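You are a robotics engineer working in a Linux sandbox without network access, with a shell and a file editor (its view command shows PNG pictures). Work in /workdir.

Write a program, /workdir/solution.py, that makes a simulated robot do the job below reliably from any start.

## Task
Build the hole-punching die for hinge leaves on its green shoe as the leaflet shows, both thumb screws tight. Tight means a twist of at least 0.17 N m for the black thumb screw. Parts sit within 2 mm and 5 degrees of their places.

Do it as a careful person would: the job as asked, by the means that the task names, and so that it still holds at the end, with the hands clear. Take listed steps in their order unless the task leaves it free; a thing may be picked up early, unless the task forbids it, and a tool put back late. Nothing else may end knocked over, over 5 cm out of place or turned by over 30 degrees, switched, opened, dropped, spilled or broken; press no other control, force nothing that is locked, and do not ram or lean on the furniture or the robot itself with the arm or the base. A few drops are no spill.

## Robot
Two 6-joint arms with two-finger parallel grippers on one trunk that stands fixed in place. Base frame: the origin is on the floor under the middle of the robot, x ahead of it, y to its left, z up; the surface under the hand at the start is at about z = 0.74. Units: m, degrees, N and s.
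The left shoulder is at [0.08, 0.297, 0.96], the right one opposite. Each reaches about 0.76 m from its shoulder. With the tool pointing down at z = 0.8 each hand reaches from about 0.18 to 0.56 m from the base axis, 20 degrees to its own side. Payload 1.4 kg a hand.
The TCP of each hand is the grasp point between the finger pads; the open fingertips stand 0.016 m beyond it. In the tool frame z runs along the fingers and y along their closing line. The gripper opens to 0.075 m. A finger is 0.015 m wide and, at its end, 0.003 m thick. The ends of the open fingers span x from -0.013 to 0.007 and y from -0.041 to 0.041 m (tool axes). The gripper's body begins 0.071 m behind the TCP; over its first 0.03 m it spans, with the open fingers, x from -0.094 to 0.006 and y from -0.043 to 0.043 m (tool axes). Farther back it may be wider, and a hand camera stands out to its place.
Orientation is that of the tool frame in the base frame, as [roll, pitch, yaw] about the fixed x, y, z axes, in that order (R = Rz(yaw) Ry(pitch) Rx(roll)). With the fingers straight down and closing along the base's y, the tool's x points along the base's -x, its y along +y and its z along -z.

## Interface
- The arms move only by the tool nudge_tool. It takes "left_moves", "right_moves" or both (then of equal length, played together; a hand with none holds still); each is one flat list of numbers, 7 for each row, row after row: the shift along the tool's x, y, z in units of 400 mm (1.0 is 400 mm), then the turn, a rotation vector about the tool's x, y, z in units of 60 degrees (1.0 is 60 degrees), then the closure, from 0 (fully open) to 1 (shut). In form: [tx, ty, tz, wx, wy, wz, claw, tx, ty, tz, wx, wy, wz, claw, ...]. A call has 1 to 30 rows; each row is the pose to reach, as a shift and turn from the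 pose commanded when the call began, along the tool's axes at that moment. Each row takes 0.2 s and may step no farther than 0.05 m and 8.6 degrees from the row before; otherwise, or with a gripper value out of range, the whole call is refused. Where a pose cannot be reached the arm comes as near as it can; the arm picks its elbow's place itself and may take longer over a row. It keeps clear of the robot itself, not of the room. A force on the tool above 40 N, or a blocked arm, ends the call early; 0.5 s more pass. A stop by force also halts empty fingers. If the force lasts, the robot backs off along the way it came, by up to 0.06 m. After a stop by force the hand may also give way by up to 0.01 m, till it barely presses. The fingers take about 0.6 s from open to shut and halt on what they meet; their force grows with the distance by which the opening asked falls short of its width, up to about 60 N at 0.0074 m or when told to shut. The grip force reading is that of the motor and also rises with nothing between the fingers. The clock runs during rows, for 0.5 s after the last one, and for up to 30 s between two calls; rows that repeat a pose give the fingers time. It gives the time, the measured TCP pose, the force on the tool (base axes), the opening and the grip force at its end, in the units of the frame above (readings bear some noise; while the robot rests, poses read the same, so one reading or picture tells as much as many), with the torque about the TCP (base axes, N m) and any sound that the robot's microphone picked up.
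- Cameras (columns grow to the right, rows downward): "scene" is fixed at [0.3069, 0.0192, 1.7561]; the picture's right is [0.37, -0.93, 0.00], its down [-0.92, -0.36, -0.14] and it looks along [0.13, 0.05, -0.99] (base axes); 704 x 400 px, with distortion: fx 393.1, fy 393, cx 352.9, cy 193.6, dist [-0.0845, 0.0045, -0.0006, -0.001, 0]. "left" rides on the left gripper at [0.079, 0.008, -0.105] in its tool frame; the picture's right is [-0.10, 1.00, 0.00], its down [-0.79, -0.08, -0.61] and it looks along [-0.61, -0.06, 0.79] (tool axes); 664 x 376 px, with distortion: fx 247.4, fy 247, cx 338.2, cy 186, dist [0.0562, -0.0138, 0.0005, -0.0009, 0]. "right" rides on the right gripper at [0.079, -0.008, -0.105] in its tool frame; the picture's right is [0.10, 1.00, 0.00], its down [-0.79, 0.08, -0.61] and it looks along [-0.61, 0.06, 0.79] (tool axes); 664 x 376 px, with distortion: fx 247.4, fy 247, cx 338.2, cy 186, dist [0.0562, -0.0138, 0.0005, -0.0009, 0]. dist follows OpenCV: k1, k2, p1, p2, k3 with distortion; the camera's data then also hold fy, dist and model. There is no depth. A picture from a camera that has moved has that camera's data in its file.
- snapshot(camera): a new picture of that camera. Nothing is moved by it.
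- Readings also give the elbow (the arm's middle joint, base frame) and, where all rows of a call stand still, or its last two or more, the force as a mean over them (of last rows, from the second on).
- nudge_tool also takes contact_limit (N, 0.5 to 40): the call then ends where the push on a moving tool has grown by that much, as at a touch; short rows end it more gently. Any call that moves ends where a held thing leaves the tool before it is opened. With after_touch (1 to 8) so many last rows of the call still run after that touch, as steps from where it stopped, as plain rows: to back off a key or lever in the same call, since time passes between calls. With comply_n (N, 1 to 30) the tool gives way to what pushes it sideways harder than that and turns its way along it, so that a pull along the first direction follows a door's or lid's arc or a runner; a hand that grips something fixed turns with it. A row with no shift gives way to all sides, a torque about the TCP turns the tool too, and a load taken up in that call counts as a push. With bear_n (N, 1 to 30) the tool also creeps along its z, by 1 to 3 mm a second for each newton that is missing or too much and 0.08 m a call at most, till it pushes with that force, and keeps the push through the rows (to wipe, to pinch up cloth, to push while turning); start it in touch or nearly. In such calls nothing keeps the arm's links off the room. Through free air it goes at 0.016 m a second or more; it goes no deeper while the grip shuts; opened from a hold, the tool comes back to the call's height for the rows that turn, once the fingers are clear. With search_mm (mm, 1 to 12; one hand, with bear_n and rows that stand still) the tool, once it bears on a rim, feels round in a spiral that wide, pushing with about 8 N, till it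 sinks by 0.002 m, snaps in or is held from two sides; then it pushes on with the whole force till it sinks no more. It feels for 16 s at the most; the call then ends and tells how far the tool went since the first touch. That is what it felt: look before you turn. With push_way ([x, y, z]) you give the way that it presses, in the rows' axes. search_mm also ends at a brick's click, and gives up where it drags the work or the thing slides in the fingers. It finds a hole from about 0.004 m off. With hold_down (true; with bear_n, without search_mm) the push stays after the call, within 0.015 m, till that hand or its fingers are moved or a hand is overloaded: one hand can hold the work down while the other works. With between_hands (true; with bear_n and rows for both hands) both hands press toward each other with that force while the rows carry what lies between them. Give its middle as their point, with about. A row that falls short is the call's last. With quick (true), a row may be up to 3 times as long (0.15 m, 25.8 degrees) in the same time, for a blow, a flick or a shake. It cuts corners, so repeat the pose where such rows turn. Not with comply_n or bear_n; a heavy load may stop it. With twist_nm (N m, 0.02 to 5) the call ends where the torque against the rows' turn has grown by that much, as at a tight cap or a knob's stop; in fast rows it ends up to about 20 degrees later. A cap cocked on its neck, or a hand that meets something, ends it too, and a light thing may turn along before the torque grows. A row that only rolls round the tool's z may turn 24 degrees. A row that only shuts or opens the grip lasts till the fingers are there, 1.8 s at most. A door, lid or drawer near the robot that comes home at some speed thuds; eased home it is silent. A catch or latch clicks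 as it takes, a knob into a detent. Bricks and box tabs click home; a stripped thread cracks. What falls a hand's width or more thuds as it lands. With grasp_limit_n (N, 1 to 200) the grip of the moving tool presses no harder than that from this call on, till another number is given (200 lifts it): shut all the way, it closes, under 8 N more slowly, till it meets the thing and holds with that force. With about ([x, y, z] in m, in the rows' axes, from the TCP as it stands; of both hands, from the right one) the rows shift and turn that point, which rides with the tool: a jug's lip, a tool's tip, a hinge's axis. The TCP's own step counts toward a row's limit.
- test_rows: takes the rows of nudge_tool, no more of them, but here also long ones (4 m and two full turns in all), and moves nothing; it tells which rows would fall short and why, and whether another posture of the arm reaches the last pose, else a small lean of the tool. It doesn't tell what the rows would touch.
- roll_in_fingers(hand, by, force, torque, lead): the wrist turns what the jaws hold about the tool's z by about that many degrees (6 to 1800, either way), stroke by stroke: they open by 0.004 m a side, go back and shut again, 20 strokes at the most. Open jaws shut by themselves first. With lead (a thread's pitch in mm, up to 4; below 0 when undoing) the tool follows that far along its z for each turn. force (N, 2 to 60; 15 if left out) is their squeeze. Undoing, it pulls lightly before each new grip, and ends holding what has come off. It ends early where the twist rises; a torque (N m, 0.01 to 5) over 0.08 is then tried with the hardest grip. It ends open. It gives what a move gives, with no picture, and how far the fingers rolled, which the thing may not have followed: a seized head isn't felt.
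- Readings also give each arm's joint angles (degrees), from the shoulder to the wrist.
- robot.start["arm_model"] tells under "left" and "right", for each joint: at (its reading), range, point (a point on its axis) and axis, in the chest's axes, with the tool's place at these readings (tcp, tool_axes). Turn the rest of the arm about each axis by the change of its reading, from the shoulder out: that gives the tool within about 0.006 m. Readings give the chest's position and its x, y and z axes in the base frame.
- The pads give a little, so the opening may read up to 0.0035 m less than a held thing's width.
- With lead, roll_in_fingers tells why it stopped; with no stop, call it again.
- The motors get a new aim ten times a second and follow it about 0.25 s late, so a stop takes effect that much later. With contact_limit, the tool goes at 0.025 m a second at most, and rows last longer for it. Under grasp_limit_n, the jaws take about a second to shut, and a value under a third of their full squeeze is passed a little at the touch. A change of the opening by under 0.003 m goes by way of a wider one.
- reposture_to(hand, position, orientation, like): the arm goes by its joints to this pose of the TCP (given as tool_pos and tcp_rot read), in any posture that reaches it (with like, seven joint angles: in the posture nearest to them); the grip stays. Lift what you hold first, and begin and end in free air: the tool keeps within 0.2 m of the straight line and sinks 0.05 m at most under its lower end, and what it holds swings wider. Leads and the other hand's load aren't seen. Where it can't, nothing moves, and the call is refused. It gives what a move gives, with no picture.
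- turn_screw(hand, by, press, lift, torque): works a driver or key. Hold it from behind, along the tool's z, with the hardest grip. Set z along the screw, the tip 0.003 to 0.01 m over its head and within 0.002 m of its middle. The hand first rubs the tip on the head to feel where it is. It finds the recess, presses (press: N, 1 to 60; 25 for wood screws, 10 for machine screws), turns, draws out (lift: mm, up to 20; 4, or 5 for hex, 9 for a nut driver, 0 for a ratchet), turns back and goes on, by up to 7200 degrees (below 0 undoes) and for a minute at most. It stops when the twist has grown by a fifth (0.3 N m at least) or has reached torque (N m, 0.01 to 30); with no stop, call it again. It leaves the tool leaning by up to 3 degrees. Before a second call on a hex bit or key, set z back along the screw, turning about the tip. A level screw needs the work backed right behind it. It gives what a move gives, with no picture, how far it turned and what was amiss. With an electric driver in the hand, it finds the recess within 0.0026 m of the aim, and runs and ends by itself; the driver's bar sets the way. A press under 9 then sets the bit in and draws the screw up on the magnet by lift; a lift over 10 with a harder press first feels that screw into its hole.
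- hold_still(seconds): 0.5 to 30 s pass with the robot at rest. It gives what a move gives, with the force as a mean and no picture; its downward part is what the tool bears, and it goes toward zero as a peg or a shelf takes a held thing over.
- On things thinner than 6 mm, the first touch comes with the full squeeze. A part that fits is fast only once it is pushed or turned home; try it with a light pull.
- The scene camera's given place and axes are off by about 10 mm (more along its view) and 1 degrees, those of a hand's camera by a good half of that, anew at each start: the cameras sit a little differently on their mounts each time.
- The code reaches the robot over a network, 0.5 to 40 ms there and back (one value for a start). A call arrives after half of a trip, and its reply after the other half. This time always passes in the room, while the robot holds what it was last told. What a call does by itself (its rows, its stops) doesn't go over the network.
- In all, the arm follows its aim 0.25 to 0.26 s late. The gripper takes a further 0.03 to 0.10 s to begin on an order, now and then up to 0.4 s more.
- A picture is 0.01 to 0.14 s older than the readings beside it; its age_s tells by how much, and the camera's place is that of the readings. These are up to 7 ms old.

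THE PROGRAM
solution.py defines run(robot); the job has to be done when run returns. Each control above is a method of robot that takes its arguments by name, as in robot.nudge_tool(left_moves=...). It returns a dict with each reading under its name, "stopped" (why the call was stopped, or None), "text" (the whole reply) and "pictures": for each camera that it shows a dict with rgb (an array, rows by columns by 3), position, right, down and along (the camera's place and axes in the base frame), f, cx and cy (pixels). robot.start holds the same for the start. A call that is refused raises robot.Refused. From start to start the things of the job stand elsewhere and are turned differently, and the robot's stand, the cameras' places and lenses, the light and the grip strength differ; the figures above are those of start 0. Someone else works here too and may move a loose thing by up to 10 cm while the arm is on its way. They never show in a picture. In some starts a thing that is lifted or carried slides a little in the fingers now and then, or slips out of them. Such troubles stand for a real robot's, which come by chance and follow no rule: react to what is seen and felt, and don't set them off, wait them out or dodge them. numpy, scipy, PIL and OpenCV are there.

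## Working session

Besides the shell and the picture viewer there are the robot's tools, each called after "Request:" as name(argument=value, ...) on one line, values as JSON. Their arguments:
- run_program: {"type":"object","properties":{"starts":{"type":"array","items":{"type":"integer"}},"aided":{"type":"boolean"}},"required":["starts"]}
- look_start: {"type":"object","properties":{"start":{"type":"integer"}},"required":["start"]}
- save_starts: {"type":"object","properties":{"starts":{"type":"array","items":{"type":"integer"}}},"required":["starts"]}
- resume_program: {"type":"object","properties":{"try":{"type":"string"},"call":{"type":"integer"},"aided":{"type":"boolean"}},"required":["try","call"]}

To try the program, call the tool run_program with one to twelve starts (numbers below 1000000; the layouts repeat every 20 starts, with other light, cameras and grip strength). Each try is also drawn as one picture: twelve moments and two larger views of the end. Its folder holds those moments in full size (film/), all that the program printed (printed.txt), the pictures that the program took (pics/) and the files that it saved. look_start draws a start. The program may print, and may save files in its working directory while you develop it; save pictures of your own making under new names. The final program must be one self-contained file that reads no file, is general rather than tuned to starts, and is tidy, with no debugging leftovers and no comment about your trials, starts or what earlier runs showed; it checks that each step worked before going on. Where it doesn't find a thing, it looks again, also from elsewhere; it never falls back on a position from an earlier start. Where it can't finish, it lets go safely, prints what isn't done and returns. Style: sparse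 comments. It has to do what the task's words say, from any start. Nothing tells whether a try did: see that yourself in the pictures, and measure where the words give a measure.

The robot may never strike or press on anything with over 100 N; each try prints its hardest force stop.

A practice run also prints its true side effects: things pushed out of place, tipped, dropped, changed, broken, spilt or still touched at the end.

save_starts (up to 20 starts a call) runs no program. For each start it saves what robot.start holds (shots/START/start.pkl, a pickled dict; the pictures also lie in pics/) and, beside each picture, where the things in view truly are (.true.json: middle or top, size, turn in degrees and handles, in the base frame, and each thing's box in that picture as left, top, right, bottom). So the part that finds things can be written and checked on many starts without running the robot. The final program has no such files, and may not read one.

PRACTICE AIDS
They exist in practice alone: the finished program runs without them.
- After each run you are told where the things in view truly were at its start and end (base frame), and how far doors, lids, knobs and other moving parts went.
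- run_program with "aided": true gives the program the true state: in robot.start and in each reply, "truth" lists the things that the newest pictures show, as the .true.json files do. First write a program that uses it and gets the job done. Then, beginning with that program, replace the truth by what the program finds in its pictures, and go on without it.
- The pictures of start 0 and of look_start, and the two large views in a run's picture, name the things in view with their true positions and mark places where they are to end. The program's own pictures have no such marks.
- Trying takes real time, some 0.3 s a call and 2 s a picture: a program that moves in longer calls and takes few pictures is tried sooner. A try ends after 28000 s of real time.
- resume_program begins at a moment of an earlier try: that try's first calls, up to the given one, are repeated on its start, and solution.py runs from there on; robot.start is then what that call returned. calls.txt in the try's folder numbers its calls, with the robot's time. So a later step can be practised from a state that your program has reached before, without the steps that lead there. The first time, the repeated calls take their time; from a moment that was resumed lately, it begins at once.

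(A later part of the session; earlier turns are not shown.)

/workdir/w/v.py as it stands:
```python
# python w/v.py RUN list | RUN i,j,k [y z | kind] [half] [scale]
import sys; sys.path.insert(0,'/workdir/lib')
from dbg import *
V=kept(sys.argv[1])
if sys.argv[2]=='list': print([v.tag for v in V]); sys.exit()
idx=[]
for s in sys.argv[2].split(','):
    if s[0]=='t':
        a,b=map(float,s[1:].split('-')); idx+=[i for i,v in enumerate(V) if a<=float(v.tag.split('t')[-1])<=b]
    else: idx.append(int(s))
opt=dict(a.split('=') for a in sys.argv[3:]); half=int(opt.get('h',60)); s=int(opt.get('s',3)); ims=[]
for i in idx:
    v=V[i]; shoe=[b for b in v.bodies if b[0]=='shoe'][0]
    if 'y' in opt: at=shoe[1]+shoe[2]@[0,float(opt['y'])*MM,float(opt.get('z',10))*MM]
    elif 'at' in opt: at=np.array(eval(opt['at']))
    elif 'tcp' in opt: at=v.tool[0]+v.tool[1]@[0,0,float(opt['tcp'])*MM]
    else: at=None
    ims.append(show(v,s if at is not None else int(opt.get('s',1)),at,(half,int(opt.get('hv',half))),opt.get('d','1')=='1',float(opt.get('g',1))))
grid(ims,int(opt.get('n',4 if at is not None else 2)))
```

```bash
cd /workdir; grep -v look runs/021_start5/out.txt | cut -c1-260
```

```text
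resume diff [-0.07   0.033 -0.05   0.021  0.139  0.005]
resume diff [-0.052 -0.661 -0.121  0.007 -0.121  0.117]
12 2.1875320839629215 1 [-0.001  0.     0.042] 0.0 34
9 2.067912859122071 1 [-0.005  0.     0.044] 0.0 35
6 1.9408008633312677 1 [-0.002  0.     0.042] 7.500000000000012 1
4 1.8771089249194992 1 [-0.005  0.     0.041] 0.0 2
 786    lower [ 0.2  1.1  1.0]
0 t 795.3 grip 15 0.0007 0.0 short [-1.21  0.27  0.03] dq [ 0.15  0.82  0.68 -0.56  0.93  0.13] pos [-1.4 -2.5 -8.7] F [4.78 3.23 0.55] M [-0.01, 0.03, 0.02] None 
t: 795.3
left_tool_pos: [0.2679, 0.3997, 0.9769]
left_tcp_rot: [178.6, -0.9, -170.9]
left_wrist_force: [-0.1, 0.0, 0.4]
left_mean force: [-0.13, -0.61, -0.24]
left_torque: [0.01, -0.01, 0.01]
left_grip_width: 0.0198
left_grasp_force: 0.2
left_joint angles: [-22.1, 0.7, 0.0, 104.8, 75.0, 91.5, -13.0]
left_elbow: [0.0805, 0.3097, 1.2242]
right_tool_pos: [0.4033, -0.0318, 0.8499]
right_tcp_rot: [-177.9, 0.2, 157.9]
right_wrist_force: [4.2, 2.2, 0.8]
right_mean force: [4.78, 3.23, 0.55]
right_torque: [-0.01, 0.03, 0.02]
right_grip_width: 0.0007
right_grasp_force: 0.0
right_joint angles: [33.7, 48.4, 0.0, 65.6, 67.6, 91.4, 55.8]
right_elbow: [0.2414, -0.1774, 1.1357]
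right joints allow a turn about the tool's z of: [60.0, -180.0]
chest position: [0.0, -0.0002, 0.9601]
chest axes: [[1.0, 0.0, 0.0], [0.0, 1.0, 0.0], [0.0, 0.0, 1.0]]
    z [-0.6 45.2 56. ]
1 t 813.2 grip 15 0.0002 0.1 short [-1.17  0.17  0.31] dq [ 0.17  0.95  0.47 -0.62  1.04  0.01] pos [-0.8 -1.9 -8.6] F [4.13 3.24 0.17] M [-0.02, 0.02, 0.02] None 
    z [-0.6 45.2 56. ]
2 t 830.8 grip 15 0.0005 0.0 short [-1.34  0.43  0.12] dq [ 0.29  1.14  0.1  -0.09  1.    0.3 ] pos [-1.7 -1.4 -8.5] F [4.27 3.42 0.31] M [-0.01, 0.05, 0.04] None 
    z [-0.6 45.2 56. ]
3 t 848.4 grip 15 0.0 39.4 short [-0.98  0.11  0.05] dq [ 0.01  0.81  0.68 -0.85  0.89  0.06] pos [-0.1 -2.4 -8.6] F [4.39 3.52 0.23] M [0.01, 0.02, 0.04] None 
    z [-0.6 45.2 56. ]
4 t 866.1 grip 15 0.0 0.1 short [-1.13  0.35  0.25] dq [ 0.03  0.96  0.42 -0.42  0.85 -0.16] pos [-0.7 -2.9 -8.5] F [4.32 3.57 0.48] M [0.01, 0.03, 0.02] None 
    z [-0.5 45.2 56. ]
5 t 883.8 grip 15 0.0 39.2 short [-1.12  0.32  0.16] dq [ 0.04  0.84  0.65 -0.59  0.88 -0.03] pos [-1.  -3.  -8.7] F [4.48 3.22 0.03] M [0.0, 0.02, 0.03] None 
    z [-0.5 45.2 56. ]
6 t 901.7 grip 15 0.0001 0.0 short [-0.47  0.41  0.14] dq [-0.    0.9   0.39 -0.63  0.29 -0.03] pos [-0.4 -1.  -7.7] F [4.65 3.39 0.27] M [-0.03, 0.05, 0.02] None 
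    z [-0.5 45.2 56. ]
7 t 919.4 grip 15 0.0 39.5 short [-1.2   0.24 -0.14] dq [ 0.05  1.09  0.14 -0.31  0.96  0.21] pos [ 0.2 -2.5 -8.4] F [ 4.3   3.35 -0.1 ] M [0.02, 0.07, 0.06] None 
    z [-0.5 45.2 56. ]
8 t 937.0 grip 15 0.0002 40.0 short [-0.92  0.13  0.34] dq [ 0.05  0.86  0.59 -0.74  0.9  -0.15] pos [-0.4 -2.  -8.2] F [ 4.54  3.34 -0.12] M [-0.01, 0.04, 0.0] None 
    z [-0.3 45.6 59.3]
9 t 954.7 grip 15 0.0003 0.1 short [-1.05  0.23 -0.04] dq [-0.01  0.96  0.45 -0.6   0.85  0.08] pos [ 0.2 -2.7 -8.7] F [4.61 3.42 0.15] M [-0.01, 0.06, 0.03] None 
    z [-0.3 45.6 59.3]
10 t 972.7 grip 15 0.0 39.3 short [-1.13  0.32  0.01] dq [ 0.07  1.14 -0.09 -0.15  0.88  0.11] pos [ 0.1 -2.1 -7.6] F [ 4.49  3.26 -0.12] M [-0.02, 0.06, 0.03] None 
    z [-0.3 45.6 59.3]
11 t 990.4 grip 15 0.0004 0.1 short [-1.18  0.24 -0.02] dq [ 0.11  1.17  0.05 -0.3   0.94  0.16] pos [ 0.1 -1.9 -8.5] F [ 4.68  3.54 -0.13] M [0.05, 0.05, 0.03] None 
    z [-0.3 45.6 59.3]
12 t 1008.3 grip 15 0.0 39.1 short [-1.09  0.17  0.1 ] dq [-0.09  0.86  0.52 -0.6   0.93 -0.13] pos [ 0.3 -3.4 -8.3] F [ 4.62  3.47 -0.21] M [0.0, 0.03, 0.03] None 
    z [-0.3 45.6 59.2]
13 t 1025.9 grip 15 0.0002 0.1 short [-0.95  0.06  0.15] dq [ 0.04  0.67  0.75 -0.78  0.91 -0.04] pos [-0.3 -2.4 -7.6] F [4.67 3.44 0.33] M [-0.04, 0.02, 0.0] None 
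    z [-0.3 45.6 59.2]
14 t 1043.8 grip 15 0.0005 0.0 short [-1.17  0.23  0.15] dq [ 0.02  1.09  0.37 -0.59  0.93 -0.05] pos [ 0.1 -2.6 -9.2] F [4.74 3.49 0.24] M [0.01, 0.01, 0.05] None 
    z [ 0.1 45.7 60. ]
15 t 1061.0 grip 20 0.0001 9.8 short [-1.29  0.25  0.13] dq [ 0.14  1.39 -0.19 -0.2   1.01  0.07] pos [ 0.5 -1.9 -9.1] F [ 4.57  3.5  -0.04] M [-0.01, 0.05, 0.03] None 
    z [ 0.2 45.8 60.1]
16 t 1078.5 grip 20 0.0001 8.5 short [-0.95 -0.1   0.08] dq [-0.01  0.57  1.02 -1.08  0.95 -0.01] pos [ 0.2 -2.8 -8.2] F [ 4.67  3.26 -0.06] M [0.02, 0.05, 0.01] None 
    z [ 0.3 45.8 60.2]
17 t 1095.3 grip 30 0.0 13.9 short [-1.06  0.25 -0.04] dq [ 0.06  0.87  0.54 -0.46  0.86  0.17] pos [-0.6 -2.3 -7.9] F [4.26 3.42 0.07] M [-0.03, 0.05, 0.05] None 
    z [ 0.4 45.8 60.1]
18 t 1111.7 grip 45 0.0 26.8 short [-1.3   0.27 -0.21] dq [ 0.16  0.92  0.25 -0.24  1.    0.32] pos [-0.7 -2.5 -7.6] F [ 3.78  2.97 -0.16] M [-0.04, 0.06, 0.0] None 
    z [ 0.5 45.8 60. ]
19 t 1127.6 grip 60 0.0003 39.3 short [-1.14  0.18 -0.02] dq [ 0.1   0.92  0.56 -0.63  0.97  0.19] pos [-0.5 -2.2 -8.7] F [4.82 3.19 0.29] M [0.0, 0.07, 0.04] None 
    z [ 0.7 45.8 60.1]
END t=1138 cpu=12
```

```bash
cd /workdir; grep look runs/021_start5/out.txt | cut -c1-40 | tr '\n' ' '; python w/v.py 021_start5 0,1 y=46 z=70 h=90 s=3 n=2
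```

```text
 804    look [-1.00 0.13] screw [ 0.408   822    look [-1.00 0.13] screw [ 0.408   839    look [-1.00 0.12] screw [ 0.408   857    look [-1.00 0.13] screw [ 0.408   874    look [-1.00 0.17] screw [ 0.408   892    look [-1.00 0.18] screw [ 0.408   910    look [-1.00 0.16] screw [ 0.408   928    look [-1.00 0.15] screw [ 0.408   945    look [-1.00 0.22] screw [ 0.408   963    look [-1.00 0.15] screw [ 0.408   981    look [-1.00 0.13] screw [ 0.408   999    look [-1.00 0.16] screw [ 0.408  1017    look [-1.00 0.16] screw [ 0.408  1034    look [-1.00 0.17] screw [ 0.408  1052    look [-1.00 0.25] screw [ 0.409  1069    look [-1.00 0.28] screw [ 0.409  1087    look [-1.00 0.26] screw [ 0.409  1104    look [-1.00 0.27] screw [ 0.409  1120    look [-1.00 0.25] screw [ 0.409  1136    look [-1.00 0.28] screw [ 0.409  
```

View /workdir/w/a.png

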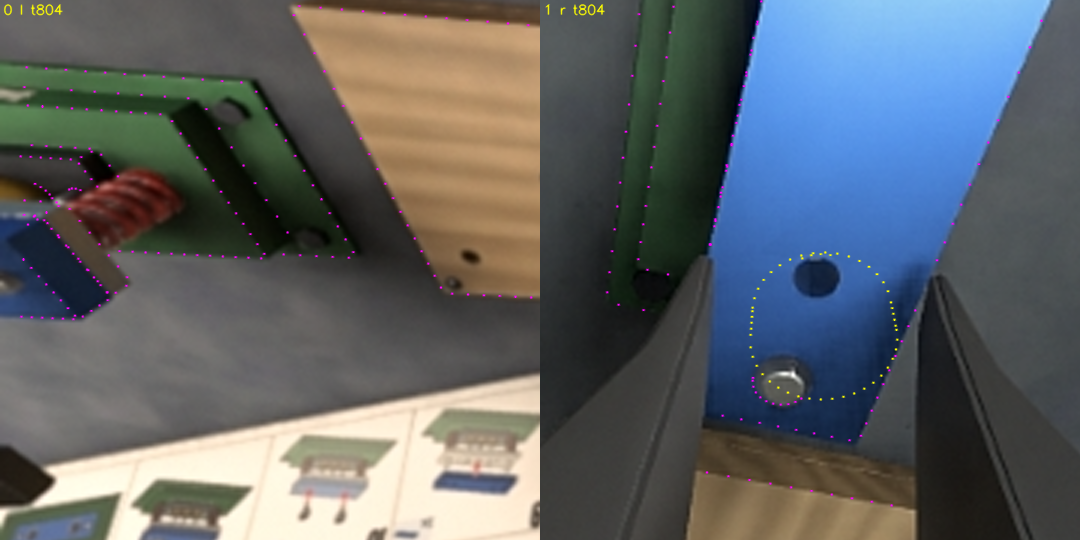

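```bash
cd /workdir; cat w/map.py; python w/map.py; ls -t w/*.png | head -3; cat w/det.py
```

```text
import sys; sys.path.insert(0,'/workdir/lib'); sys.path.insert(0,'/workdir/w')
from dbg import *
import json,glob
def layout(i):
    T={}
    for f in glob.glob(f'/workdir/shots/{i}/pics/*.true.json'):
        for t in json.load(open(f))['things']: T[t['name'],tuple(t['centre'])]=t
    return list(T.values())
COL={'pillar':(120,120,120),'dowel':(160,160,160),'spring':(255,0,0),'bush':(220,170,0),'punch':(0,160,160),'screw':(0,0,0),'die plate':(40,40,40),'punch plate':(190,190,200),'top plate':(0,0,255)}
if __name__=='__main__':
  ims=[]
  for i in range(20):
    T=layout(i); im=np.full((260,400,3),255,np.uint8); S=400
    px=lambda x,y:(int(200-y*S),int(260-(x-.15)*S))
    pil=min([t['centre'] for t in T if t['name']=='guide pillar'],key=lambda c:c[1]); sh=np.array([pil[0]-.03,pil[1]-.295])
    def box(c,hx,hy,col,yaw=0,th=1):
        P=(corners((-hx,hx),(-hy,hy),(0,))[[0,1,3,2]]@yawed(yaw).T)[:,:2]+c[:2]
        cv2.polylines(im,[np.array([px(*p) for p in P])],True,col,th)
    box(sh,.04,.098,(0,160,0)); box(sh,.05,.125,(0,160,0)); box(sh+[-.02,.283],.075,.105,(160,100,0)); box(sh+[-.056,-.266],.11,.095,(160,100,0))
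    for t in T:
        k=NAMES.get(t['name']); c=np.array(t['centre'])
        if k is None: print(i,t); continue
        if 'plate' in k: box(c,t['size'][0]/2,t['size'][1]/2,COL[k],t['yaw'],1+(t['tilt']>0))
        else: cv2.circle(im,px(*c[:2]),max(2,int(SHAPES[k].radius*S)),COL[k],-1 if t['tilt']<3 else 1)
        if t['tilt']>0: cv2.putText(im,str(t['tilt']),px(*c[:2]),0,.4,(255,0,255))
    cv2.putText(im,f'{i} n={len(T)}',(3,14),0,.5,(0,0,0)); cv2.rectangle(im,(0,0),(399,259),(0,0,0))
    ims.append(im)
  grid(ims,4)
w/a.png
w/b.png
w/leaf.png
import sys; sys.path.insert(0,'/workdir/lib')
from dbg import *
import glob
ALL=['dowel']*2+['die plate']+['bush']*3+['pillar']*2+['spring']*2+['punch plate']+['punch']*3+['top plate']+['screw']*2
for run in sys.argv[1:] or [r.split('/')[-1] for r in sorted(glob.glob('/workdir/runs/01[67]_*'))]:
    w,V,T=replay_survey(run); t0=time.process_time()
    pil=min([t['centre'] for t in T if t['name']=='guide pillar'],key=lambda c:c[1]); sh=np.array([pil[0]-.03,pil[1]-.295,.762])
    shoe=w.add('shoe',sh,EYE,.01,.01)
    for a in w.arms: a.calibrate_mount(V[a.name])
    views=V['left'][::-1]+V['right'][::-1]
    for v in views: v.arm.wander(np.full(6,10.)); w.fit(v)
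    S=Search(w,views); s=run[4:]
    for k in ('rack','tray','leaflet'):
        f=S.fixture(k,np.arange(-28,29,4) if k=='leaflet' else [0]); w.add(k,*f[0][2:],2,.3); s+=' %s %.2f'%(k[:2],f[0][0])
    s+=' %.0f'%bearing(f[0][3][:,0])
    for v in views: v.arm.wander(np.full(6,10.)); w.fit(v)
    S.refresh(); want=list(ALL); S.parts(want)
    for b in w.bodies[4:]:
        d=min(norm(b.point(*b.shape.centre)-t['centre']) for t in T if NAMES.get(t['name'])==b.kind)*1000
        s+=' %s%d'%(b.kind[:2] if b.shape.round else b.kind[0].upper(),b.score*100)+('(%.0f)'%d if d>3.5 else '')+('L' if b.R[2,2]<.9 else '')
    for k in ('punch','screw'):
        f=S.standing(k,S.cluttered(3*MM,9000,(.008,.018,.036))); g=S.fallen(k,S.cluttered(5*MM,800,(.006,))); s+=' | %.2f %.2f'%(f[0][0],g[0][0])
    print(s,want,'%.0fs'%(time.process_time()-t0),flush=True)
    for v in views: v.arm.wander(np.full(6,10.)); w.fit(v)
    if len(sys.argv)>1: grid([overlay(v,1) for v in views],3)
```

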